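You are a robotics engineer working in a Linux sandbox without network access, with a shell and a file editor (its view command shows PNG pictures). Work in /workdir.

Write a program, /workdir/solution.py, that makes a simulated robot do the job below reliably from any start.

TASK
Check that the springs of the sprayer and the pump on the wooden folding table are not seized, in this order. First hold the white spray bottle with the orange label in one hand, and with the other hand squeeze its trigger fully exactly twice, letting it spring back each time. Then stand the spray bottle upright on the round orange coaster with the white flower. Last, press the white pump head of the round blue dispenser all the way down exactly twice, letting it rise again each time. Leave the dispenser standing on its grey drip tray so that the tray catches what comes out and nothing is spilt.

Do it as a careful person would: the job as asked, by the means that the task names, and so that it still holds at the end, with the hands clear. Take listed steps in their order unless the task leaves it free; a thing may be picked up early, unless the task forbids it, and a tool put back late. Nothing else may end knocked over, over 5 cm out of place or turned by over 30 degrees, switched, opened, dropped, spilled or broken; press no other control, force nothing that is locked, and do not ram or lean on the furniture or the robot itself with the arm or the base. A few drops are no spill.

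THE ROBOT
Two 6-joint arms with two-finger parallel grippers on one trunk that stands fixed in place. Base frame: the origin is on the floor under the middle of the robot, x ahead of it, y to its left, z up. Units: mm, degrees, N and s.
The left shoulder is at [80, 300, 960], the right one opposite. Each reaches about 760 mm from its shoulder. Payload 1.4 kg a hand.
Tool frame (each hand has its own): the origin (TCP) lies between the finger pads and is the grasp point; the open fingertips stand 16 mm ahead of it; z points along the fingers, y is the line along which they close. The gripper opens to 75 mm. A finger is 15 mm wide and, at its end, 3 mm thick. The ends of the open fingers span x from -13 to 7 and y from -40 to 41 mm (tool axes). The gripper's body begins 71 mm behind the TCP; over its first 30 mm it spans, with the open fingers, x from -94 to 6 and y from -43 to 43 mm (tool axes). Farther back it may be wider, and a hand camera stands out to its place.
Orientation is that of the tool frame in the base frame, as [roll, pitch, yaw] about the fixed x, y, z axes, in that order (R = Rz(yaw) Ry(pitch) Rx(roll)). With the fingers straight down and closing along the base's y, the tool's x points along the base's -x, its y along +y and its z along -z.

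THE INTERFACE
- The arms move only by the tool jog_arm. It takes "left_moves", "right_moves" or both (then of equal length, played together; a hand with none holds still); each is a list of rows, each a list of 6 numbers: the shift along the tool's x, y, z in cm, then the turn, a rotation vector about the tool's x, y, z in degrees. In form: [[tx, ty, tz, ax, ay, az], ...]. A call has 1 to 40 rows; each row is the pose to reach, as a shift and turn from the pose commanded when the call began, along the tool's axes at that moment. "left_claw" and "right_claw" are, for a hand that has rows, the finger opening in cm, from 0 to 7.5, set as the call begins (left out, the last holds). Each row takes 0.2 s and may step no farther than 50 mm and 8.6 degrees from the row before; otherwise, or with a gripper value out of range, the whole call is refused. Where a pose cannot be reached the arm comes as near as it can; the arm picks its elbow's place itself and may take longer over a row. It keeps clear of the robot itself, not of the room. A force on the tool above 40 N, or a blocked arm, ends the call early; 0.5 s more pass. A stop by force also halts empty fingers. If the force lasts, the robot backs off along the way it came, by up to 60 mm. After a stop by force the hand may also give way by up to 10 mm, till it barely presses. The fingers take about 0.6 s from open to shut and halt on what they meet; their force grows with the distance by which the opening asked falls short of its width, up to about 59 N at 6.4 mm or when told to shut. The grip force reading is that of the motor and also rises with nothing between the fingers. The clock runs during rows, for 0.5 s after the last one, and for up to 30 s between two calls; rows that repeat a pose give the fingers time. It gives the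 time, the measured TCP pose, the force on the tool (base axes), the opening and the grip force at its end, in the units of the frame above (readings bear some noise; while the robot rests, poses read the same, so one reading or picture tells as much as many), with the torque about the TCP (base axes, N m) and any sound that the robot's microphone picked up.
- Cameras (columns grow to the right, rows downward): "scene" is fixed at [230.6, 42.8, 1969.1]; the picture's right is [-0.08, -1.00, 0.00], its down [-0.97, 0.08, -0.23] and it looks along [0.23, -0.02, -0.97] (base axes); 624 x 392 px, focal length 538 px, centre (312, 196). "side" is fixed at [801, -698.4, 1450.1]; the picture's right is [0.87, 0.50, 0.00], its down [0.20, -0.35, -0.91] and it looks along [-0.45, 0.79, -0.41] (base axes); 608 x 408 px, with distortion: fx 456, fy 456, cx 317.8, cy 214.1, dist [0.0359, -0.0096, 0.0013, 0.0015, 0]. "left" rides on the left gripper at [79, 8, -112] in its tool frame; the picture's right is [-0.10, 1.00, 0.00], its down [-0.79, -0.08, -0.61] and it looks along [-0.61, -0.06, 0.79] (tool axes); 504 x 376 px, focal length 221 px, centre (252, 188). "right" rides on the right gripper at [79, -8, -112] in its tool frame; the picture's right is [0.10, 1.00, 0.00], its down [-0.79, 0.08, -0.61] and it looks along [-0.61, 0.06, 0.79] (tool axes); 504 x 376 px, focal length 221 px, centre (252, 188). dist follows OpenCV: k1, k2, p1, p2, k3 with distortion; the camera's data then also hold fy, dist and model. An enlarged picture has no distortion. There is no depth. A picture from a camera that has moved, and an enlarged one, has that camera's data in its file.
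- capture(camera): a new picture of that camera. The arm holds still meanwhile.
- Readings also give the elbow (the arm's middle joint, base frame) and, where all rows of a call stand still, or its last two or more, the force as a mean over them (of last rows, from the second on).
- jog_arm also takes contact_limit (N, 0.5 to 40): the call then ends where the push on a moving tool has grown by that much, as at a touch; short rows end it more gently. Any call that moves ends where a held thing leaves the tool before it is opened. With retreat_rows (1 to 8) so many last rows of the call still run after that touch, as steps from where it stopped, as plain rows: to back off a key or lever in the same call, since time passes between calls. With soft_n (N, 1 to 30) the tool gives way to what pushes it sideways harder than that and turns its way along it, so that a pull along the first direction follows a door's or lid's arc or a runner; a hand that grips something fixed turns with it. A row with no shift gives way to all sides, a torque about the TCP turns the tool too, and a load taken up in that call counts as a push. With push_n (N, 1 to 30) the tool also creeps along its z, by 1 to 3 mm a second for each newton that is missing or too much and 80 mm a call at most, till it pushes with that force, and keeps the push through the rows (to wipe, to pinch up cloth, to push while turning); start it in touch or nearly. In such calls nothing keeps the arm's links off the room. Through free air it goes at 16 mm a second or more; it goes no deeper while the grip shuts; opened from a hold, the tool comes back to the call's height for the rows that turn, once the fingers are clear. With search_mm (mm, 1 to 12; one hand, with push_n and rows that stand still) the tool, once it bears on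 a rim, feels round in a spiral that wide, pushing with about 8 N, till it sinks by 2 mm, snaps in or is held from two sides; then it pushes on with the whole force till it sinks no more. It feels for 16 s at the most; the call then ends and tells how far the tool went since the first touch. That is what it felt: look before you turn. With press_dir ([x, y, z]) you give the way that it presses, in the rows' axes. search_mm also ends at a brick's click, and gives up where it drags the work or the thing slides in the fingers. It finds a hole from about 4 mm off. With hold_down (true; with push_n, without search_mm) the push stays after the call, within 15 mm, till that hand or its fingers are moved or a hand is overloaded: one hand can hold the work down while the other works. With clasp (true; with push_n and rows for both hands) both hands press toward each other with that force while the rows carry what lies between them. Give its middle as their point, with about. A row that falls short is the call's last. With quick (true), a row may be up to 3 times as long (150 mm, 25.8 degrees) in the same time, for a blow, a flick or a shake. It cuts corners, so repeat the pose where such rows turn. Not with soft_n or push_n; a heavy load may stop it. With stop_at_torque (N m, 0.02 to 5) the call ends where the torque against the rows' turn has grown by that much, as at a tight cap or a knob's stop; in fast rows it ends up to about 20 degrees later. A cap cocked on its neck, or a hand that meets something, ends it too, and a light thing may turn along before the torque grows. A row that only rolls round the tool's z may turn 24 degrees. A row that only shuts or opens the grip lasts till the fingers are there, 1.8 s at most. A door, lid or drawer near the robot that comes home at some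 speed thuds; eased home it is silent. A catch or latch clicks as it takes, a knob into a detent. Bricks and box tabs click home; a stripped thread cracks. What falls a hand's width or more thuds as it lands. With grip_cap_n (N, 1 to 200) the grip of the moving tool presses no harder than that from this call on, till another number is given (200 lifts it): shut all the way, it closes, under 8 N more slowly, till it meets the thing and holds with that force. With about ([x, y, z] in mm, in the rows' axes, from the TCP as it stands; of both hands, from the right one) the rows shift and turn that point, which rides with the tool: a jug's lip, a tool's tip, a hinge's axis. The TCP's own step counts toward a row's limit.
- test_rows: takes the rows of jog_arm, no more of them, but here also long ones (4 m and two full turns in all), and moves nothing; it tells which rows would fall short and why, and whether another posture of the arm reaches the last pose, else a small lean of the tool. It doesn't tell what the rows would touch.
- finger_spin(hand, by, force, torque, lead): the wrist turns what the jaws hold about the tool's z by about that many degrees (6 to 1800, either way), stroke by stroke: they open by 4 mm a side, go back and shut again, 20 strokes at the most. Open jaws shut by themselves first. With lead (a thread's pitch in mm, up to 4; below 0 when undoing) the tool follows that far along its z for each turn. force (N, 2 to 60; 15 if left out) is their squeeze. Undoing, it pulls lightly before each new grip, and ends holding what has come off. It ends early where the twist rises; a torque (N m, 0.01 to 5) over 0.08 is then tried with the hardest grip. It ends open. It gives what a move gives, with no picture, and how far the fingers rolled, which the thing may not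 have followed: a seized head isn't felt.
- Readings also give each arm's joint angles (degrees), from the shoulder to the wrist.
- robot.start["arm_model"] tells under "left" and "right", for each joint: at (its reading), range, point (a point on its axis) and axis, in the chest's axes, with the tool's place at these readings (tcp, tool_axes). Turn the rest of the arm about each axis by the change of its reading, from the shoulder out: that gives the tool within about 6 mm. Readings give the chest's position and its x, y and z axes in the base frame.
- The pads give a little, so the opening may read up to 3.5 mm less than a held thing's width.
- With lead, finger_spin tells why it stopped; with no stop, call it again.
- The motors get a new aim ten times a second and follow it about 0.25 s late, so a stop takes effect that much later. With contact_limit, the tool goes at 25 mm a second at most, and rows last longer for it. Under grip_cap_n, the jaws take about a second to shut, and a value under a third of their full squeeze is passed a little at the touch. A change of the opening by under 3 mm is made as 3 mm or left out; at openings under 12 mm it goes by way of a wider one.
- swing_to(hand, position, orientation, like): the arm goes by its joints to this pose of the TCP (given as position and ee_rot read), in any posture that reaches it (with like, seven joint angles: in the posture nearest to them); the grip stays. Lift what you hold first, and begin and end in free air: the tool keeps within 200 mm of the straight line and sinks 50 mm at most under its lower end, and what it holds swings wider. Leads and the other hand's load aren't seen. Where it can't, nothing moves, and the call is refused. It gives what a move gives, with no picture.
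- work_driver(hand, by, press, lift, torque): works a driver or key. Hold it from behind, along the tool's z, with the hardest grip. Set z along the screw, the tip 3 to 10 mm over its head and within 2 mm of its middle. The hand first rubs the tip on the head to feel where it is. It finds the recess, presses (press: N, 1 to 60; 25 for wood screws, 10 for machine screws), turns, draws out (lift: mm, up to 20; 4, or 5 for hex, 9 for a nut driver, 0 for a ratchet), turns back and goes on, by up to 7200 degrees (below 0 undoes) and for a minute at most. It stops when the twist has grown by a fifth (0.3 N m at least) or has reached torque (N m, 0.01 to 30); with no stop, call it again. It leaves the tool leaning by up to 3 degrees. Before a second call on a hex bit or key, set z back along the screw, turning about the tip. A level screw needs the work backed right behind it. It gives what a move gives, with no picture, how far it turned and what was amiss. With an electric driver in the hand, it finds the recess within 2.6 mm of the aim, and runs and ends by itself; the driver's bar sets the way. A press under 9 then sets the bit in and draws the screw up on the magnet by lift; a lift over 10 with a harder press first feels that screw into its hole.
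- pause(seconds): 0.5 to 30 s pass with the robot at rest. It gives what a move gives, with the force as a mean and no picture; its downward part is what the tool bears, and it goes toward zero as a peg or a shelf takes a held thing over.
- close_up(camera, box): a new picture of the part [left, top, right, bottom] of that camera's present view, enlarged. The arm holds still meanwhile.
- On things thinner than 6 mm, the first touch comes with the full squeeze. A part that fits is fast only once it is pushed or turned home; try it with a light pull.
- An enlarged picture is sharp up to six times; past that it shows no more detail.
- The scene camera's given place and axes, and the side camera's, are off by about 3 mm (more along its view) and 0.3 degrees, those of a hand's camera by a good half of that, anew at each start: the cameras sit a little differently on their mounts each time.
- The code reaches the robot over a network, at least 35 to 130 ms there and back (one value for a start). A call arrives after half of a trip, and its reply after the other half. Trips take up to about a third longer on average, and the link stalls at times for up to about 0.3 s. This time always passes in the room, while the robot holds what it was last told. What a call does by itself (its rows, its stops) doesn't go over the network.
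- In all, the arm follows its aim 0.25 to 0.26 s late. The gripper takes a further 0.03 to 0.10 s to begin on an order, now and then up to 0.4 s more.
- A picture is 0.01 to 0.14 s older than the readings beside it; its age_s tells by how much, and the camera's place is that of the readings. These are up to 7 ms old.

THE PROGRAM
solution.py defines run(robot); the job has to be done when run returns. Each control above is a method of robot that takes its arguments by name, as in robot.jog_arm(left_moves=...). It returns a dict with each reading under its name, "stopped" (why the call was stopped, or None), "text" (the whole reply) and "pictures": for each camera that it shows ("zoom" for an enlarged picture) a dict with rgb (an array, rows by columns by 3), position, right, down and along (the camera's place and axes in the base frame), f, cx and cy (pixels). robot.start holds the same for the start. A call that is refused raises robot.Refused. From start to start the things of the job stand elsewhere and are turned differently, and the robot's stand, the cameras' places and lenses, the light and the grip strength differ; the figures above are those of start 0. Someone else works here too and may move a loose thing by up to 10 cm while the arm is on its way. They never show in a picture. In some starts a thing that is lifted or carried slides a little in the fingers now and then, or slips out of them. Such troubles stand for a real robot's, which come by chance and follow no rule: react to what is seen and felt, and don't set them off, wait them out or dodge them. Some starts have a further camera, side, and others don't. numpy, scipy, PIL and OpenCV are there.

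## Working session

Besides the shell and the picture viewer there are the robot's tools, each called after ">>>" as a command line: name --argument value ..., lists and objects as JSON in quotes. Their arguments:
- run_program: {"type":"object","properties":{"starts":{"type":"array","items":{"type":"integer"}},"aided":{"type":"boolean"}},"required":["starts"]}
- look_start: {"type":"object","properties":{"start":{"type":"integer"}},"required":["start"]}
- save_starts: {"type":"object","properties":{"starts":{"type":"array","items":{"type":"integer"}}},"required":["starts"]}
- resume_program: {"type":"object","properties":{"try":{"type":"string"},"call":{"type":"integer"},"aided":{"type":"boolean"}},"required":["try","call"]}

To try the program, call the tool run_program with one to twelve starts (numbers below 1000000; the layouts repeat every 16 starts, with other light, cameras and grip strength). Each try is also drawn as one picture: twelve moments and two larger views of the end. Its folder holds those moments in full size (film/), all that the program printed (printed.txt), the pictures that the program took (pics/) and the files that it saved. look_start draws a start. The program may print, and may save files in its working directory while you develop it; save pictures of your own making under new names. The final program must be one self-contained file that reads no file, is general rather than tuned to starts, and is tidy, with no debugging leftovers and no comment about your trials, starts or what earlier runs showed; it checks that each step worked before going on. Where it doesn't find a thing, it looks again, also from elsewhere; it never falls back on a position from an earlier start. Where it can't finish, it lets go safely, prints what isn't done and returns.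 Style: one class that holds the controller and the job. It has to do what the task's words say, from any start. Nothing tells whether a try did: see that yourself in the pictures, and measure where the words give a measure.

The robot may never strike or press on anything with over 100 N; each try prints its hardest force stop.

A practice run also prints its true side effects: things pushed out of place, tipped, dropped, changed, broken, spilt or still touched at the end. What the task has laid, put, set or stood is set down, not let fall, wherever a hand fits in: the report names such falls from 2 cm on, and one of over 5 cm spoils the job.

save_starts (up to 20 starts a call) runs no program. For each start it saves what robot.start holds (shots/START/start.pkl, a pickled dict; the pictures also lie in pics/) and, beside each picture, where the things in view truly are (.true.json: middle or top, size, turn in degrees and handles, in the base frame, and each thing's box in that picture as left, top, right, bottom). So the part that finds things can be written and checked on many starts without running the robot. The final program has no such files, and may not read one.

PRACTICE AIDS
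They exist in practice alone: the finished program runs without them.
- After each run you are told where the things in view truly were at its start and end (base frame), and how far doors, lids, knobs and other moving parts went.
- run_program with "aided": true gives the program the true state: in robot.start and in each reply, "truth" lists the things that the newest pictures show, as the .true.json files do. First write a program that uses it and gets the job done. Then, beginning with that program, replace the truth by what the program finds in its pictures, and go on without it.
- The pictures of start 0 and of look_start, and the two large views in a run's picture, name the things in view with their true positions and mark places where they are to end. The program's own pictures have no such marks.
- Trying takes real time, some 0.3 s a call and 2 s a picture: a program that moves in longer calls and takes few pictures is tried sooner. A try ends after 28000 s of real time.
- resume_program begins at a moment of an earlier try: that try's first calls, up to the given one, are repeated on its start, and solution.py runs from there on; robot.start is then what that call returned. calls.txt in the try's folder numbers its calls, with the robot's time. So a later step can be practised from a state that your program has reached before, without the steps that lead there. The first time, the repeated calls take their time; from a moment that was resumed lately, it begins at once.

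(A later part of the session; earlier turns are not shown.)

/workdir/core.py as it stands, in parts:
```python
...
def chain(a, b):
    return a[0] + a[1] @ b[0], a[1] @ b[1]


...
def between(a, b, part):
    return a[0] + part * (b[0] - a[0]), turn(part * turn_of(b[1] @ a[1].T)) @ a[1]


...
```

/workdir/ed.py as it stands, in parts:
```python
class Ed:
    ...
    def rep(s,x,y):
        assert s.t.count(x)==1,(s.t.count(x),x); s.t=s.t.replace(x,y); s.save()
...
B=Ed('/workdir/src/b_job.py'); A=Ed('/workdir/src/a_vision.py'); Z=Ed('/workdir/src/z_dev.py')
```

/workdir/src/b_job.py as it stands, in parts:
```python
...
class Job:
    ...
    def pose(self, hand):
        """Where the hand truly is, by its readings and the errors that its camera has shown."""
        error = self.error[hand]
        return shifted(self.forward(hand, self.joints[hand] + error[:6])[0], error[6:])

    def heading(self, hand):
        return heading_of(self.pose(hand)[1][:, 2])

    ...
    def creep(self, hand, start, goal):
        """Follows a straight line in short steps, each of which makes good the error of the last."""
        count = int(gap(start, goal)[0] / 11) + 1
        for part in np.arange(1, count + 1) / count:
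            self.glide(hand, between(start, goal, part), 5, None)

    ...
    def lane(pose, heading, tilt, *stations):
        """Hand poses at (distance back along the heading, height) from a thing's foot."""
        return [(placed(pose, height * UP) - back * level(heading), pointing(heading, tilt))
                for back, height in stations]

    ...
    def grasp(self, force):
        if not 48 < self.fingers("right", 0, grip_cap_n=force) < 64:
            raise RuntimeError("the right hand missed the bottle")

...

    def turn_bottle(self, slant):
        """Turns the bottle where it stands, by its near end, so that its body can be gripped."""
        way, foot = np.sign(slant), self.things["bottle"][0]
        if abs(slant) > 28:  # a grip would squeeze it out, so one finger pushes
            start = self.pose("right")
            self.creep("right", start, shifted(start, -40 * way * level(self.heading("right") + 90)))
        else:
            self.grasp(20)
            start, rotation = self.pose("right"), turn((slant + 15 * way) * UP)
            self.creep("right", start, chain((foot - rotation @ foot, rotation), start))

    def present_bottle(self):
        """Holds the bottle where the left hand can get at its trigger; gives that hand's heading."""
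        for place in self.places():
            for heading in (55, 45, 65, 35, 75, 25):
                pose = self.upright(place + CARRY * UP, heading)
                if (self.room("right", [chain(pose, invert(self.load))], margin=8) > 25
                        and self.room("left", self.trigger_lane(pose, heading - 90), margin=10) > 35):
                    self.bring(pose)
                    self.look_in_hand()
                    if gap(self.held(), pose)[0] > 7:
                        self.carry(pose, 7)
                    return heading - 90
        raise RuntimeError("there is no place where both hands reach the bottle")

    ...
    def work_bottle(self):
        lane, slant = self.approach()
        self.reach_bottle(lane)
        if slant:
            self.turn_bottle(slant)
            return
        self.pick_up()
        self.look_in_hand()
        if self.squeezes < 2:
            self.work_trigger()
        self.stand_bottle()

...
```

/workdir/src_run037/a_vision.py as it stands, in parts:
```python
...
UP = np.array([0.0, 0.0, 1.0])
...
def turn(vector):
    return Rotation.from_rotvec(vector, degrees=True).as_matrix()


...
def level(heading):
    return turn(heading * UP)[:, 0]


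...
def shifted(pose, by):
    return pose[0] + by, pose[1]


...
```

>>> run_program --starts '[8,10,1,14]' --aided true

```text
start 8: the program ran to its end; ended at 122 s after 102 calls; force stops 0; side effects: none; picture: runs/045_start8/film.png
truly, at the start (base frame, mm): stain spray middle [638.0, 5.0, 1015.0], turned 135.0 degrees; stain spray trigger middle [663.0, -21.0, 1105.0], turned to -0.0 degrees (shut 0.0, open 20.0); orange felt coaster with transfer middle [585.0, -251.0, 882.0], turned -31.0 degrees; detergent pump middle [720.0, 217.0, 1076.0], slid to -0.0 (shut 0.0, open 18.0); blue washcloth middle [643.0, -502.0, 883.0], its own corners [[536.0, -405.0, 883.0], [544.0, -603.0, 883.0], [743.0, -595.0, 884.0], [735.0, -398.0, 884.0]], 100% lying open; odds and ends tray middle [720.0, 215.0, 895.0], turned 90.0 degrees; detergent dispenser middle [720.0, 240.0, 980.0], turned 0.0 degrees; spare pacs drawer middle [747.0, -420.0, 750.0], slid to 0.0 (shut 0.0, open 336.0); stain kit drawer middle [747.0, 460.0, 750.0], slid to 0.0 (shut 0.0, open 336.0); kitchen scale tare button middle [814.0, -245.0, 899.0], slid to -0.0 (shut 0.0, open 2.0); stain brush middle [820.0, 380.0, 897.0], turned -80.0 degrees
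truly, at the end (base frame, mm): stain spray middle [675.0, -19.0, 1015.0], turned -158.0 degrees; stain spray trigger middle [709.0, -6.0, 1105.0], turned to -0.0 degrees (shut 0.0, open 20.0); orange felt coaster with transfer middle [585.0, -251.0, 882.0], turned -31.0 degrees; detergent pump middle [720.0, 217.0, 1076.0], slid to -0.0 (shut 0.0, open 18.0); blue washcloth middle [643.0, -502.0, 883.0], its own corners [[536.0, -405.0, 883.0], [544.0, -603.0, 883.0], [743.0, -595.0, 884.0], [735.0, -398.0, 884.0]], 100% lying open; detergent dispenser middle [720.0, 240.0, 980.0], turned 0.0 degrees
truly, parts that move: stain spray trigger turns from 0 (shut) to 20 (open) degrees: -0 at the start, -0 to -0 on the way, -0 at the end; detergent pump slides from 0 (shut) to 18 (open) mm: -0 at the start, -0 to -0 on the way, -0 at the end; spare pacs drawer slides from 0 (shut) to 336 (open) mm: 0 at the start, 0 to 0 on the way, 0 at the end; stain kit drawer slides from 0 (shut) to 336 (open) mm: 0 at the start, 0 to 0 on the way, 0 at the end; kitchen scale tare button slides from 0 (shut) to 2 (open) mm: -0 at the start, -0 to -0 on the way, -0 at the end; sock drawer slides from 0 (shut) to 336 (open) mm: -0 at the start, -0 to -0 on the way, -0 at the end; clothes peg leg turns from 0 (shut) to 22 (open) degrees: -0 at the start, -0 to -0 on the way, -0 at the end; clothes peg leg turns from 0 (shut) to 22 (open) degrees: -0 at the start, -0 to -0 on the way, -0 at the end
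48 w 75.1 h5 [638.0, 5.0, 1015.0, 135.0, 0] [647.0, -7.0, 1015.0, 139.0, 0] [647.0, -7.0, 1015.0, 139.0, 0]
20 w 56.1 h14 [647.0, -7.0, 1015.0, 139.0, 0] [651.0, -6.0, 1015.0, -177.0, 0] [651.0, -6.0, 1015.0, -177.0, 0]
32 w 75.1 h37 [651.0, -6.0, 1015.0, -177.0, 0] [660.0, -16.0, 1015.0, -167.0, 0] [660.0, -16.0, 1015.0, -166.0, 0]
48 w 75.1 h63 [660.0, -16.0, 1015.0, -166.0, 0] [675.0, -19.0, 1015.0, -159.0, 0] [675.0, -19.0, 1015.0, -158.0, 0]

start 10: the program ran to its end; ended at 124 s after 105 calls; force stops 0; side effects: none; picture: runs/045_start10/film.png
truly, at the start (base frame, mm): stain spray middle [601.0, -11.0, 1015.0], turned 103.0 degrees; stain spray trigger middle [609.0, -47.0, 1105.0], turned to -0.0 degrees (shut 0.0, open 20.0); orange felt coaster with transfer middle [503.0, -258.0, 882.0], turned -23.0 degrees; detergent pump middle [579.0, 177.0, 1076.0], slid to -0.0 (shut 0.0, open 18.0); odds and ends tray middle [579.0, 175.0, 895.0], turned 90.0 degrees; detergent dispenser middle [579.0, 200.0, 980.0], turned 0.0 degrees; kitchen scale tare button middle [673.0, -285.0, 899.0], slid to -0.0 (shut 0.0, open 2.0); stain brush middle [679.0, 340.0, 897.0], turned -80.0 degrees; stain kit drawer middle [647.0, 360.0, 750.0], slid to 0.0 (shut 0.0, open 336.0); blue washcloth middle [543.0, -602.0, 883.0], its own corners [[436.0, -505.0, 883.0], [444.0, -703.0, 883.0], [643.0, -695.0, 884.0], [635.0, -498.0, 884.0]], 100% lying open; sponge middle [679.0, 470.0, 896.0]; spare pacs drawer middle [647.0, -520.0, 750.0], slid to 0.0 (shut 0.0, open 336.0); sock drawer middle [647.0, -80.0, 750.0], slid to -0.0 (shut 0.0, open 336.0); kitchen scale middle [759.0, -230.0, 889.0], turned -90.0 degrees; brass door key middle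 [835.0, 345.0, 881.0], turned -70.0 degrees; dosing cup middle [789.0, 510.0, 910.0], turned -90.0 degrees
truly, at the end (base frame, mm): stain spray middle [584.0, 19.0, 1015.0], turned 51.0 degrees; stain spray trigger middle [561.0, -9.0, 1105.0], turned to -0.0 degrees (shut 0.0, open 20.0); orange felt coaster with transfer middle [503.0, -258.0, 882.0], turned -23.0 degrees; detergent pump middle [579.0, 177.0, 1076.0], slid to -0.0 (shut 0.0, open 18.0); detergent dispenser middle [579.0, 200.0, 980.0], turned 0.0 degrees; odds and ends tray middle [579.0, 175.0, 895.0], turned 90.0 degrees; kitchen scale tare button middle [673.0, -285.0, 899.0], slid to -0.0 (shut 0.0, open 2.0); blue washcloth middle [543.0, -602.0, 883.0], its own corners [[436.0, -505.0, 883.0], [444.0, -703.0, 883.0], [643.0, -695.0, 884.0], [635.0, -498.0, 884.0]], 100% lying open; stain brush middle [679.0, 340.0, 897.0], turned -80.0 degrees; sponge middle [679.0, 470.0, 896.0]
truly, parts that move: stain spray trigger turns from 0 (shut) to 20 (open) degrees: -0 at the start, -0 to -0 on the way, -0 at the end; detergent pump slides from 0 (shut) to 18 (open) mm: -0 at the start, -0 to -0 on the way, -0 at the end; kitchen scale tare button slides from 0 (shut) to 2 (open) mm: -0 at the start, -0 to -0 on the way, -0 at the end; stain kit drawer slides from 0 (shut) to 336 (open) mm: 0 at the start, 0 to 0 on the way, 0 at the end; spare pacs drawer slides from 0 (shut) to 336 (open) mm: 0 at the start, 0 to 0 on the way, 0 at the end; sock drawer slides from 0 (shut) to 336 (open) mm: -0 at the start, -0 to -0 on the way, -0 at the end; clothes peg leg turns from 0 (shut) to 22 (open) degrees: -0 at the start, -0 to -0 on the way, -0 at the end; clothes peg leg turns from 0 (shut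) to 22 (open) degrees: -0 at the start, -0 to -0 on the way, -0 at the end
-36 w 75.0 h64 [601.0, -11.0, 1015.0, 103.0, 0] [588.0, -6.0, 1015.0, 89.0, 0] [587.0, -7.0, 1015.0, 87.0, 0]
-4 w 57.0 h66 [587.0, -7.0, 1015.0, 87.0, 0] [589.0, -7.0, 1015.0, 68.0, 0] [589.0, -7.0, 1015.0, 68.0, 0]
-32 w 75.0 h33 [589.0, -7.0, 1015.0, 68.0, 0] [583.0, 4.0, 1015.0, 59.0, 0] [583.0, 4.0, 1015.0, 59.0, 0]
-48 w 75.0 h8 [583.0, 4.0, 1015.0, 59.0, 0] [584.0, 19.0, 1015.0, 51.0, 0] [584.0, 19.0, 1015.0, 51.0, 0]

start 1: the program ran to its end; ended at 122 s after 103 calls; force stops 0; side effects: none; picture: runs/045_start1/film.png
truly, at the start (base frame, mm): stain spray middle [634.0, -95.0, 1015.0], turned 94.0 degrees; stain spray trigger middle [637.0, -132.0, 1105.0], turned to -0.0 degrees (shut 0.0, open 20.0); orange felt coaster with transfer middle [491.0, -368.0, 882.0], turned -165.0 degrees; detergent pump middle [620.0, 144.0, 1076.0], slid to -0.0 (shut 0.0, open 18.0); detergent dispenser middle [620.0, 167.0, 980.0], turned 0.0 degrees; odds and ends tray middle [620.0, 142.0, 895.0], turned 90.0 degrees; stain kit drawer middle [647.0, 360.0, 750.0], slid to 0.0 (shut 0.0, open 336.0); kitchen scale tare button middle [714.0, -318.0, 899.0], slid to -0.0 (shut 0.0, open 2.0); stain brush middle [720.0, 307.0, 897.0], turned -80.0 degrees; blue washcloth middle [543.0, -602.0, 883.0], its own corners [[436.0, -505.0, 883.0], [444.0, -703.0, 883.0], [643.0, -695.0, 884.0], [635.0, -498.0, 884.0]], 100% lying open; sponge middle [720.0, 437.0, 896.0]; spare pacs drawer middle [647.0, -520.0, 750.0], slid to 0.0 (shut 0.0, open 336.0); sock drawer middle [647.0, -80.0, 750.0], slid to -0.0 (shut 0.0, open 336.0); kitchen scale middle [800.0, -263.0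, 889.0], turned -90.0 degrees; brass door key middle [835.0, 345.0, 881.0], turned -70.0 degrees
truly, at the end (base frame, mm): stain spray middle [620.0, -56.0, 1015.0], turned 34.0 degrees; stain spray trigger middle [590.0, -77.0, 1105.0], turned to -0.0 degrees (shut 0.0, open 20.0); orange felt coaster with transfer middle [491.0, -368.0, 882.0], turned -165.0 degrees; detergent pump middle [620.0, 144.0, 1076.0], slid to -0.0 (shut 0.0, open 18.0); detergent dispenser middle [620.0, 167.0, 980.0], turned 0.0 degrees; blue washcloth middle [543.0, -602.0, 883.0], its own corners [[436.0, -505.0, 883.0], [444.0, -703.0, 883.0], [643.0, -695.0, 884.0], [635.0, -498.0, 884.0]], 100% lying open; odds and ends tray middle [620.0, 142.0, 895.0], turned 90.0 degrees; kitchen scale tare button middle [714.0, -318.0, 899.0], slid to -0.0 (shut 0.0, open 2.0); stain brush middle [720.0, 307.0, 897.0], turned -80.0 degrees; sponge middle [720.0, 437.0, 896.0]
truly, parts that move: stain spray trigger turns from 0 (shut) to 20 (open) degrees: -0 at the start, -0 to -0 on the way, -0 at the end; detergent pump slides from 0 (shut) to 18 (open) mm: -0 at the start, -0 to -0 on the way, -0 at the end; stain kit drawer slides from 0 (shut) to 336 (open) mm: 0 at the start, 0 to 0 on the way, 0 at the end; kitchen scale tare button slides from 0 (shut) to 2 (open) mm: -0 at the start, -0 to -0 on the way, -0 at the end; spare pacs drawer slides from 0 (shut) to 336 (open) mm: 0 at the start, 0 to 0 on the way, 0 at the end; sock drawer slides from 0 (shut) to 336 (open) mm: -0 at the start, -0 to -0 on the way, -0 at the end; clothes peg leg turns from 0 (shut) to 22 (open) degrees: -0 at the start, -0 to -0 on the way, -0 at the end; clothes peg leg turns from 0 (shut) to 22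 (open) degrees: -0 at the start, -0 to -0 on the way, -0 at the end
-44 w 75.0 h47 [634.0, -95.0, 1015.0, 94.0, 0] [626.0, -84.0, 1015.0, 86.0, 0] [626.0, -84.0, 1015.0, 85.0, 0]
-12 w 60.1 h47 [626.0, -84.0, 1015.0, 85.0, 0] [623.0, -83.0, 1015.0, 58.0, 0] [623.0, -83.0, 1015.0, 58.0, 0]
-32 w 75.0 h23 [623.0, -83.0, 1015.0, 58.0, 0] [618.0, -72.0, 1015.0, 48.0, 0] [615.0, -70.0, 1015.0, 40.0, 0]
-48 w 75.0 h-11 [615.0, -70.0, 1015.0, 40.0, 0] [620.0, -57.0, 1015.0, 35.0, 0] [620.0, -56.0, 1015.0, 34.0, 0]

start 14: the program ran to its end; ended at 120 s after 104 calls; force stops 0; side effects: none; picture: runs/045_start14/film.png
truly, at the start (base frame, mm): stain spray middle [489.0, -67.0, 1015.0], turned -47.0 degrees; stain spray trigger middle [464.0, -40.0, 1105.0], turned to -0.0 degrees (shut 0.0, open 20.0); orange felt coaster with transfer middle [473.0, -247.0, 882.0], turned -152.0 degrees; detergent pump middle [576.0, 127.0, 1076.0], slid to -0.0 (shut 0.0, open 18.0); detergent dispenser middle [576.0, 150.0, 980.0], turned 0.0 degrees; odds and ends tray middle [576.0, 125.0, 895.0], turned 90.0 degrees; kitchen scale tare button middle [670.0, -335.0, 899.0], slid to -0.0 (shut 0.0, open 2.0); stain brush middle [676.0, 290.0, 897.0], turned -80.0 degrees; stain kit drawer middle [647.0, 310.0, 750.0], slid to 0.0 (shut 0.0, open 336.0); sponge middle [676.0, 420.0, 896.0]; sock drawer middle [647.0, -130.0, 750.0], slid to -0.0 (shut 0.0, open 336.0); kitchen scale middle [756.0, -280.0, 889.0], turned -90.0 degrees; blue washcloth middle [543.0, -652.0, 883.0], its own corners [[436.0, -555.0, 883.0], [444.0, -753.0, 883.0], [643.0, -745.0, 884.0], [635.0, -548.0, 884.0]], 100% lying open; spare pacs drawer middle [647.0, -570.0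, 750.0], slid to 0.0 (shut 0.0, open 336.0); dosing cup middle [786.0, 460.0, 910.0], turned -90.0 degrees; brass door key middle [835.0, 295.0, 881.0], turned -70.0 degrees
truly, at the end (base frame, mm): stain spray middle [511.0, -102.0, 1015.0], turned 9.0 degrees; stain spray trigger middle [474.0, -107.0, 1105.0], turned to -0.0 degrees (shut 0.0, open 20.0); orange felt coaster with transfer middle [473.0, -247.0, 882.0], turned -152.0 degrees; detergent pump middle [576.0, 127.0, 1076.0], slid to -0.0 (shut 0.0, open 18.0); detergent dispenser middle [576.0, 150.0, 980.0], turned 0.0 degrees; kitchen scale tare button middle [670.0, -335.0, 899.0], slid to -0.0 (shut 0.0, open 2.0); odds and ends tray middle [576.0, 125.0, 895.0], turned 90.0 degrees; stain brush middle [676.0, 290.0, 897.0], turned -80.0 degrees; sponge middle [676.0, 420.0, 896.0]; blue washcloth middle [543.0, -652.0, 883.0], its own corners [[436.0, -555.0, 883.0], [444.0, -753.0, 883.0], [643.0, -745.0, 884.0], [635.0, -548.0, 884.0]], 100% lying open
truly, parts that move: stain spray trigger turns from 0 (shut) to 20 (open) degrees: -0 at the start, -0 to -0 on the way, -0 at the end; detergent pump slides from 0 (shut) to 18 (open) mm: -0 at the start, -0 to -0 on the way, -0 at the end; kitchen scale tare button slides from 0 (shut) to 2 (open) mm: -0 at the start, -0 to -0 on the way, -0 at the end; stain kit drawer slides from 0 (shut) to 336 (open) mm: 0 at the start, 0 to 0 on the way, 0 at the end; sock drawer slides from 0 (shut) to 336 (open) mm: -0 at the start, -0 to -0 on the way, -0 at the end; spare pacs drawer slides from 0 (shut) to 336 (open) mm: 0 at the start, 0 to 0 on the way, 0 at the end
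40 w 75.0 h-5 [489.0, -67.0, 1015.0, -47.0, 0] [489.0, -83.0, 1015.0, -34.0, 0] [488.0, -84.0, 1015.0, -32.0, 0]
8 w 57.9 h-2 [488.0, -84.0, 1015.0, -32.0, 0] [492.0, -83.0, 1015.0, -8.0, 0] [492.0, -83.0, 1015.0, -8.0, 0]
32 w 75.0 h26 [492.0, -83.0, 1015.0, -8.0, 0] [500.0, -96.0, 1015.0, 2.0, 0] [499.0, -96.0, 1015.0, 3.0, 0]
48 w 75.0 h53 [499.0, -96.0, 1015.0, 3.0, 0] [511.0, -102.0, 1015.0, 8.0, 0] [511.0, -102.0, 1015.0, 9.0, 0]
```

```bash
cd /workdir && python3 - <<'EOF'
from ed import *
B.rep('''            start = self.pose("right")
            self.creep("right", start, shifted(start, -40 * way * level(self.heading("right") + 90)))
''','''            for ahead, aside in ((9, 9), (-14, 38)):
                start, step = self.pose("right"), turn(self.heading("right") * UP) @ (ahead, -way * aside, 0)
                self.creep("right", start, shifted(start, step))
''')
EOF
./mk.sh; cat src/a_vision.py src/b_job.py src/z_dev.py src/z_neck.py > solution.py
```

```text
(no output)
```

>>> run_program --starts '[8,1,14]' --aided true

```text
start 8: the program ran to its end; ended at 127 s after 109 calls; force stops 0; side effects: none; picture: runs/046_start8/film.png
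truly, at the start (base frame, mm): stain spray middle [638.0, 5.0, 1015.0], turned 135.0 degrees; stain spray trigger middle [663.0, -21.0, 1105.0], turned to -0.0 degrees (shut 0.0, open 20.0); orange felt coaster with transfer middle [585.0, -251.0, 882.0], turned -31.0 degrees; detergent pump middle [720.0, 217.0, 1076.0], slid to -0.0 (shut 0.0, open 18.0); blue washcloth middle [643.0, -502.0, 883.0], its own corners [[536.0, -405.0, 883.0], [544.0, -603.0, 883.0], [743.0, -595.0, 884.0], [735.0, -398.0, 884.0]], 100% lying open; odds and ends tray middle [720.0, 215.0, 895.0], turned 90.0 degrees; detergent dispenser middle [720.0, 240.0, 980.0], turned 0.0 degrees; spare pacs drawer middle [747.0, -420.0, 750.0], slid to 0.0 (shut 0.0, open 336.0); stain kit drawer middle [747.0, 460.0, 750.0], slid to 0.0 (shut 0.0, open 336.0); kitchen scale tare button middle [814.0, -245.0, 899.0], slid to -0.0 (shut 0.0, open 2.0); stain brush middle [820.0, 380.0, 897.0], turned -80.0 degrees
truly, at the end (base frame, mm): stain spray middle [662.0, -33.0, 1015.0], turned -147.0 degrees; stain spray trigger middle [693.0, -13.0, 1105.0], turned to -0.0 degrees (shut 0.0, open 20.0); orange felt coaster with transfer middle [594.0, -267.0, 882.0], turned -32.0 degrees; detergent pump middle [720.0, 217.0, 1076.0], slid to -0.0 (shut 0.0, open 18.0); blue washcloth middle [643.0, -502.0, 883.0], its own corners [[536.0, -405.0, 883.0], [544.0, -603.0, 883.0], [743.0, -595.0, 884.0], [735.0, -398.0, 884.0]], 100% lying open; detergent dispenser middle [720.0, 240.0, 980.0], turned 0.0 degrees
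truly, parts that move: stain spray trigger turns from 0 (shut) to 20 (open) degrees: -0 at the start, -0 to -0 on the way, -0 at the end; detergent pump slides from 0 (shut) to 18 (open) mm: -0 at the start, -0 to -0 on the way, -0 at the end; spare pacs drawer slides from 0 (shut) to 336 (open) mm: 0 at the start, 0 to 0 on the way, 0 at the end; stain kit drawer slides from 0 (shut) to 336 (open) mm: 0 at the start, 0 to 0 on the way, 0 at the end; kitchen scale tare button slides from 0 (shut) to 2 (open) mm: -0 at the start, -0 to -0 on the way, -0 at the end; sock drawer slides from 0 (shut) to 336 (open) mm: -0 at the start, -0 to -0 on the way, -0 at the end; clothes peg leg turns from 0 (shut) to 22 (open) degrees: -0 at the start, -0 to -0 on the way, -0 at the end; clothes peg leg turns from 0 (shut) to 22 (open) degrees: -0 at the start, -0 to -0 on the way, -0 at the end
48 w 75.1 h4 [638.0, 5.0, 1015.0, 135.0, 0] [639.0, -11.0, 1015.0, 154.0, 0] [639.0, -11.0, 1015.0, 154.0, 0]
4 w 57.1 h-3 [639.0, -11.0, 1015.0, 154.0, 0] [638.0, -10.0, 1015.0, 174.0, 0] [638.0, -10.0, 1015.0, 174.0, 0]
32 w 75.1 h29 [638.0, -10.0, 1015.0, 174.0, 0] [645.0, -26.0, 1015.0, -165.0, 0] [645.0, -27.0, 1015.0, -164.0, 0]
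48 w 75.1 h65 [645.0, -27.0, 1015.0, -164.0, 0] [662.0, -32.0, 1015.0, -148.0, 0] [662.0, -33.0, 1015.0, -147.0, 0]

start 1: the program ran to its end; ended at 93 s after 88 calls; force stops 0; side effects: none; picture: runs/046_start1/film.png
truly, at the start (base frame, mm): stain spray middle [634.0, -95.0, 1015.0], turned 94.0 degrees; stain spray trigger middle [637.0, -132.0, 1105.0], turned to -0.0 degrees (shut 0.0, open 20.0); orange felt coaster with transfer middle [491.0, -368.0, 882.0], turned -165.0 degrees; detergent pump middle [620.0, 144.0, 1076.0], slid to -0.0 (shut 0.0, open 18.0); detergent dispenser middle [620.0, 167.0, 980.0], turned 0.0 degrees; odds and ends tray middle [620.0, 142.0, 895.0], turned 90.0 degrees; stain kit drawer middle [647.0, 360.0, 750.0], slid to 0.0 (shut 0.0, open 336.0); kitchen scale tare button middle [714.0, -318.0, 899.0], slid to -0.0 (shut 0.0, open 2.0); stain brush middle [720.0, 307.0, 897.0], turned -80.0 degrees; blue washcloth middle [543.0, -602.0, 883.0], its own corners [[436.0, -505.0, 883.0], [444.0, -703.0, 883.0], [643.0, -695.0, 884.0], [635.0, -498.0, 884.0]], 100% lying open; sponge middle [720.0, 437.0, 896.0]; spare pacs drawer middle [647.0, -520.0, 750.0], slid to 0.0 (shut 0.0, open 336.0); sock drawer middle [647.0, -80.0, 750.0], slid to -0.0 (shut 0.0, open 336.0); kitchen scale middle [800.0, -263.0, 889.0], turned -90.0 degrees; brass door key middle [835.0, 345.0, 881.0], turned -70.0 degrees
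truly, at the end (base frame, mm): stain spray middle [605.0, -55.0, 1015.0], turned 32.0 degrees; stain spray trigger middle [574.0, -74.0, 1105.0], turned to -0.0 degrees (shut 0.0, open 20.0); orange felt coaster with transfer middle [491.0, -368.0, 882.0], turned -165.0 degrees; detergent pump middle [620.0, 144.0, 1076.0], slid to -0.0 (shut 0.0, open 18.0); detergent dispenser middle [620.0, 167.0, 980.0], turned 0.0 degrees; blue washcloth middle [543.0, -602.0, 883.0], its own corners [[436.0, -505.0, 883.0], [444.0, -703.0, 883.0], [643.0, -695.0, 884.0], [635.0, -498.0, 884.0]], 100% lying open; odds and ends tray middle [620.0, 142.0, 895.0], turned 90.0 degrees; stain brush middle [720.0, 307.0, 897.0], turned -80.0 degrees; kitchen scale tare button middle [714.0, -318.0, 899.0], slid to -0.0 (shut 0.0, open 2.0); sponge middle [720.0, 437.0, 896.0]
truly, parts that move: stain spray trigger turns from 0 (shut) to 20 (open) degrees: -0 at the start, -0 to -0 on the way, -0 at the end; detergent pump slides from 0 (shut) to 18 (open) mm: -0 at the start, -0 to -0 on the way, -0 at the end; stain kit drawer slides from 0 (shut) to 336 (open) mm: 0 at the start, 0 to 0 on the way, 0 at the end; kitchen scale tare button slides from 0 (shut) to 2 (open) mm: -0 at the start, -0 to -0 on the way, -0 at the end; spare pacs drawer slides from 0 (shut) to 336 (open) mm: 0 at the start, 0 to 0 on the way, 0 at the end; sock drawer slides from 0 (shut) to 336 (open) mm: -0 at the start, -0 to -0 on the way, -0 at the end; clothes peg leg turns from 0 (shut) to 22 (open) degrees: -0 at the start, -0 to -0 on the way, -0 at the end; clothes peg leg turns from 0 (shut) to 22 (open) degrees: -0 at the start, -0 to -0 on the way, -0 at the end
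-44 w 75.0 h47 [634.0, -95.0, 1015.0, 94.0, 0] [619.0, -87.0, 1015.0, 72.0, 0] [618.0, -87.0, 1015.0, 71.0, 0]
-32 w 75.0 h37 [618.0, -87.0, 1015.0, 71.0, 0] [604.0, -74.0, 1015.0, 49.0, 0] [604.0, -74.0, 1015.0, 48.0, 0]
-48 w 75.0 h-2 [604.0, -74.0, 1015.0, 48.0, 0] [605.0, -55.0, 1015.0, 32.0, 0] [605.0, -55.0, 1015.0, 32.0, 0]

start 14: the program ran to its end; ended at 93 s after 88 calls; force stops 0; side effects: none; picture: runs/046_start14/film.png
truly, at the start (base frame, mm): stain spray middle [489.0, -67.0, 1015.0], turned -47.0 degrees; stain spray trigger middle [464.0, -40.0, 1105.0], turned to -0.0 degrees (shut 0.0, open 20.0); orange felt coaster with transfer middle [473.0, -247.0, 882.0], turned -152.0 degrees; detergent pump middle [576.0, 127.0, 1076.0], slid to -0.0 (shut 0.0, open 18.0); detergent dispenser middle [576.0, 150.0, 980.0], turned 0.0 degrees; odds and ends tray middle [576.0, 125.0, 895.0], turned 90.0 degrees; kitchen scale tare button middle [670.0, -335.0, 899.0], slid to -0.0 (shut 0.0, open 2.0); stain brush middle [676.0, 290.0, 897.0], turned -80.0 degrees; stain kit drawer middle [647.0, 310.0, 750.0], slid to 0.0 (shut 0.0, open 336.0); sponge middle [676.0, 420.0, 896.0]; sock drawer middle [647.0, -130.0, 750.0], slid to -0.0 (shut 0.0, open 336.0); kitchen scale middle [756.0, -280.0, 889.0], turned -90.0 degrees; blue washcloth middle [543.0, -652.0, 883.0], its own corners [[436.0, -555.0, 883.0], [444.0, -753.0, 883.0], [643.0, -745.0, 884.0], [635.0, -548.0, 884.0]], 100% lying open; spare pacs drawer middle [647.0, -570.0, 750.0], slid to 0.0 (shut 0.0, open 336.0); dosing cup middle [786.0, 460.0, 910.0], turned -90.0 degrees; brass door key middle [835.0, 295.0, 881.0], turned -70.0 degrees
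truly, at the end (base frame, mm): stain spray middle [500.0, -122.0, 1015.0], turned 19.0 degrees; stain spray trigger middle [465.0, -133.0, 1105.0], turned to -0.0 degrees (shut 0.0, open 20.0); orange felt coaster with transfer middle [473.0, -247.0, 882.0], turned -152.0 degrees; detergent pump middle [576.0, 127.0, 1076.0], slid to -0.0 (shut 0.0, open 18.0); detergent dispenser middle [576.0, 150.0, 980.0], turned 0.0 degrees; kitchen scale tare button middle [670.0, -335.0, 899.0], slid to -0.0 (shut 0.0, open 2.0); odds and ends tray middle [576.0, 125.0, 895.0], turned 90.0 degrees; stain brush middle [676.0, 290.0, 897.0], turned -80.0 degrees; sponge middle [676.0, 420.0, 896.0]; blue washcloth middle [543.0, -652.0, 883.0], its own corners [[436.0, -555.0, 883.0], [444.0, -753.0, 883.0], [643.0, -745.0, 884.0], [635.0, -548.0, 884.0]], 100% lying open
truly, parts that move: stain spray trigger turns from 0 (shut) to 20 (open) degrees: -0 at the start, -0 to -0 on the way, -0 at the end; detergent pump slides from 0 (shut) to 18 (open) mm: -0 at the start, -0 to -0 on the way, -0 at the end; kitchen scale tare button slides from 0 (shut) to 2 (open) mm: -0 at the start, -0 to -0 on the way, -0 at the end; stain kit drawer slides from 0 (shut) to 336 (open) mm: 0 at the start, 0 to 0 on the way, 0 at the end; sock drawer slides from 0 (shut) to 336 (open) mm: -0 at the start, -0 to -0 on the way, -0 at the end; spare pacs drawer slides from 0 (shut) to 336 (open) mm: 0 at the start, 0 to 0 on the way, 0 at the end
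40 w 75.0 h-5 [489.0, -67.0, 1015.0, -47.0, 0] [485.0, -87.0, 1015.0, -25.0, 0] [484.0, -87.0, 1015.0, -24.0, 0]
32 w 75.0 h10 [484.0, -87.0, 1015.0, -24.0, 0] [485.0, -107.0, 1015.0, -3.0, 0] [484.0, -107.0, 1015.0, -1.0, 0]
48 w 75.0 h48 [484.0, -107.0, 1015.0, -1.0, 0] [500.0, -121.0, 1015.0, 17.0, 0] [500.0, -122.0, 1015.0, 19.0, 0]
```

```bash
cd /workdir && grep -v "fit#" runs/046_start8/dev.txt | sed -n '/SLANT 48/,$p' | tail -26 | cut -c1-125; echo; grep -c "TRUE orange" runs/03[0-6]*/dev.txt runs/04[3-6]*/dev.txt | grep -v ":1$\|:0$"
```

```text
=== CLEAR
#### SLANT 48
 89 103.3 R fingers<reach_bottle [336.8, -340.5, 1116.0] h0 t20.2 b0.2 F [0, 1, -2] w 75.1 0.0  
 90 105.9 R travel<reach_bottle [556.2, -172.9, 1005.3] h63 t22.5 b-0.8 F [-10, 2, -2] w 75.1 0.1  
 93 109.4 R reach_bottle [582.7, -109.1, 942.8] h64 t23.9 b0.1 F [-6, -2, -1] w 75.1 0.1  
 95 110.9 R creep<enter [589.8, -98.7, 946.7] h64 t23.0 b0.2 F [-9, -1, 0] w 75.1 0.0  
 96 112.1 R creep<enter [596.7, -90.9, 945.4] h63 t22.7 b-0.1 F [-4, -1, 1] w 75.1 0.0  
 97 113.2 R creep<enter [597.7, -80.0, 938.1] h64 t23.3 b0.3 F [-4, 0, 0] w 75.1 0.0  
 98 114.4 R creep<enter [605.3, -68.1, 941.9] h63 t22.7 b-0.1 F [-1, -1, 0] w 75.1 0.0  
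 99 115.5 R creep<enter [606.0, -61.5, 933.4] h64 t23.5 b0.2 F [-6, -2, 1] w 75.1 0.0  
100 116.5 R creep<turn_bottle [613.1, -58.7, 935.1] h64 t23.1 b-0.4 F [-6, -1, 0] w 75.1 0.1  
101 117.5 R creep<turn_bottle [618.3, -57.0, 931.5] h64 t23.7 b-0.1 F [-12, -3, 0] w 75.1 0.1  
102 118.6 R creep<turn_bottle [620.8, -60.1, 930.8] h65 t23.6 b-0.2 F [-11, 0, 0] w 75.1 0.1  
103 120.0 R creep<turn_bottle [624.9, -65.2, 930.6] h66 t23.9 b0.3 F [-9, 0, 0] w 75.1 0.1  
        TRUE stain spray [648.0, -28.0, 1015.0, -161.0, 0]
104 121.3 R creep<turn_bottle [632.1, -74.6, 932.1] h66 t23.5 b0.5 F [-9, 0, -1] w 75.1 0.2  
        TRUE stain spray [655.0, -31.0, 1015.0, -154.0, 0]
        TRUE orange felt co [590.0, -259.0, 882.0, -32.0, 0]
105 122.7 R creep<turn_bottle [640.5, -83.4, 933.8] h65 t23.3 b0.5 F [-2, 0, 2] w 75.1 0.1  
        TRUE stain spray [662.0, -32.0, 1015.0, -148.0, 0]
        TRUE orange felt co [593.0, -264.0, 882.0, -32.0, 0]
=== CLEAR
107 124.7 R withdraw<clear_hands [600.7, -174.4, 940.3] h65 t23.1 b-0.3 F [8, -1, -1] w 75.1 0.0  
        TRUE orange felt co [594.0, -267.0, 882.0, -32.0, 0]
108 127.4 R travel<withdraw [338.0, -342.3, 1118.5] h-1 t19.7 b-0.2 F [3, 1, 1] w 75.1 0.0  
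=== CLEAR

runs/030_start6005/dev.txt:2
runs/046_start8/dev.txt:4
```

```bash
cd /workdir && python3 - <<'EOF'
from ed import *
B.between('    def turn_bottle(self, slant):', '    def present_bottle(self):', '''    def turn_bottle(self, start, slant):
        """Turns the bottle where it stands, by its near end, so that its body can be gripped."""
        way, foot = np.sign(slant), self.things["bottle"][0]
        if abs(slant) > 28:  # a grip would squeeze it out, so one finger pushes
            axes = turn(self.heading("right") * UP)
            touch, end = (shifted(start, axes @ (ahead, -way * aside, 0)) for ahead, aside in ((9, 9), (-5, 47)))
            self.creep("right", start, touch)
            self.creep("right", touch, end)
        else:
            self.grasp(20)
            grip, rotation = self.pose("right"), turn((slant + 15 * way) * UP)
            self.creep("right", grip, chain((foot - rotation @ foot, rotation), grip))

''')
B.rep('self.turn_bottle(slant)','self.turn_bottle(lane[-1], slant)')
EOF
./mk.sh; diff <(cat src_run037/a_vision.py src_run037/b_job.py) core.py
```

```text
426d425
<         self.opening = OPEN  # that frees the right hand from the bottle
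631,632c630,635
<     def body_lane(self, pose, margin, room):
<         """The way of the right hand to the bottle's body, from one of its narrow sides."""
---
>     def body_lane(self, pose, margin, room, slant=0):
>         """The way of the right hand to the bottle's body, from one of its narrow sides; or None.
> 
>         At a slant the fingers fit round the near end only, so the way ends short of the middle and beside it."""
>         short = np.interp(abs(slant), (0, 10, 20, 48), (0, 4, 25, 41))
>         aside = np.sign(slant) * np.interp(abs(slant), (11, 48), (0, 15.5))
635,636c638,640
<                 heading = heading_of(pose[1][:, 0]) + side
<                 lane = self.lane(pose, heading, tilt, (165, height + 65), (95, height + 10), (back, height))
---
>                 heading = heading_of(pose[1][:, 0]) + side + slant
>                 stations = (165, height + 65), (95, height + 10), (max(back, short), height)
>                 lane = self.lane(shifted(pose, aside * level(heading + 90)), heading, tilt, *stations)
641,644d644
<     def neck_lane(self, pose, heading):
<         """The way of the right hand to the bottle's neck, with one finger behind the trigger."""
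<         return self.lane(pose, heading, 10, (130, 205), (66, 192), (5, 192))
< 
874,877c874,877
<     def grasp(self, lane, opening, low, high):
<         """Takes the bottle at the end of a lane, where it is between low and high thick, and lifts it."""
<         pose, self.opening = self.things["bottle"], opening
<         self.fingers("right", opening)
---
>     def reach_bottle(self, lane):
>         """Takes the open right hand to the end of a lane."""
>         pose = self.things["bottle"]
>         self.fingers("right", OPEN)
884c884,886
<         if not low < self.fingers("right", 0, grip_cap_n=50) < high:
---
> 
>     def grasp(self, force):
>         if not 48 < self.fingers("right", 0, grip_cap_n=force) < 64:
886c888,891
<         self.grip = chain(invert(pose), self.pose("right"))
---
> 
>     def pick_up(self):
>         self.grasp(50)
>         self.grip = chain(invert(self.things["bottle"]), self.pose("right"))
902c907
<         self.fingers("right", self.opening)
---
>         self.fingers("right", OPEN)
918,930c923,934
<     def turn_bottle(self, lane):
<         """Takes the bottle by its neck and stands it so that its body can be gripped."""
<         pose, heading = self.things["bottle"], heading_of(lane[0][1][:, 2])
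<         self.grasp(lane, 5.0, 20, 38)
<         goals = [(abs(angle) + 6 * rank, place, angle)
<                  for rank, place in enumerate(self.places()) for angle in range(-90, 91, 10)]
<         for _, place, angle in sorted(goals, key=lambda goal: goal[0]):
<             goal = place, turn((angle + heading_of(pose[1][:, 0])) * UP)
<             if self.can_lift(self.neck_lane(goal, heading + angle), 9, 20) and self.body_lane(goal, 13, 35):
<                 self.carry(shifted(goal, CARRY * UP))
<                 self.set_down(goal)
<                 return
<         raise RuntimeError("there is no place to turn the bottle in")
---
>     def turn_bottle(self, start, slant):
>         """Turns the bottle where it stands, by its near end, so that its body can be gripped."""
>         way, foot = np.sign(slant), self.things["bottle"][0]
>         if abs(slant) > 28:  # a grip would squeeze it out, so one finger pushes
>             axes = turn(self.heading("right") * UP)
>             touch, end = (shifted(start, axes @ (ahead, -way * aside, 0)) for ahead, aside in ((9, 9), (-5, 47)))
>             self.creep("right", start, touch)
>             self.creep("right", touch, end)
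>         else:
>             self.grasp(20)
>             grip, rotation = self.pose("right"), turn((slant + 15 * way) * UP)
>             self.creep("right", grip, chain((foot - rotation @ foot, rotation), grip))
1041a1046,1054
>     def approach(self):
>         """The most nearly straight lane to the bottle's body, with room to spare if there is any, and its slant."""
>         for margin, room in ((7, 20), (0.5, 3)):
>             for slant in sorted(range(-48, 49, 4), key=abs):
>                 lane = self.body_lane(self.things["bottle"], margin, room, slant)
>                 if lane:
>                     return lane, slant
>         raise RuntimeError("the bottle cannot be reached")
> 
1043,1047c1056,1059
<         pose = self.things["bottle"]
<         heading = min((wrap(heading_of(pose[1][:, 1]) + side) for side in (0, 180)), key=lambda a: abs(a - 20))
<         lane, neck = self.body_lane(pose, 7, 20), self.neck_lane(pose, heading)
<         if lane is None and self.can_lift(neck, 2, 10):
<             self.turn_bottle(neck)
---
>         lane, slant = self.approach()
>         self.reach_bottle(lane)
>         if slant:
>             self.turn_bottle(lane[-1], slant)
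1049,1052c1061
<         lane = lane or self.body_lane(pose, 0.5, 3)
<         if lane is None:
<             raise RuntimeError("the bottle cannot be reached")
<         self.grasp(lane, OPEN, 48, 64)
---
>         self.pick_up()
1161,1162c1170,1171
<                 if hand == "right" and self.width(hand) < 10 * self.opening - 5:
<                     self.fingers(hand, self.opening)
---
>                 if hand == "right" and self.width(hand) < 10 * OPEN - 3:
>                     self.fingers(hand, OPEN)
```

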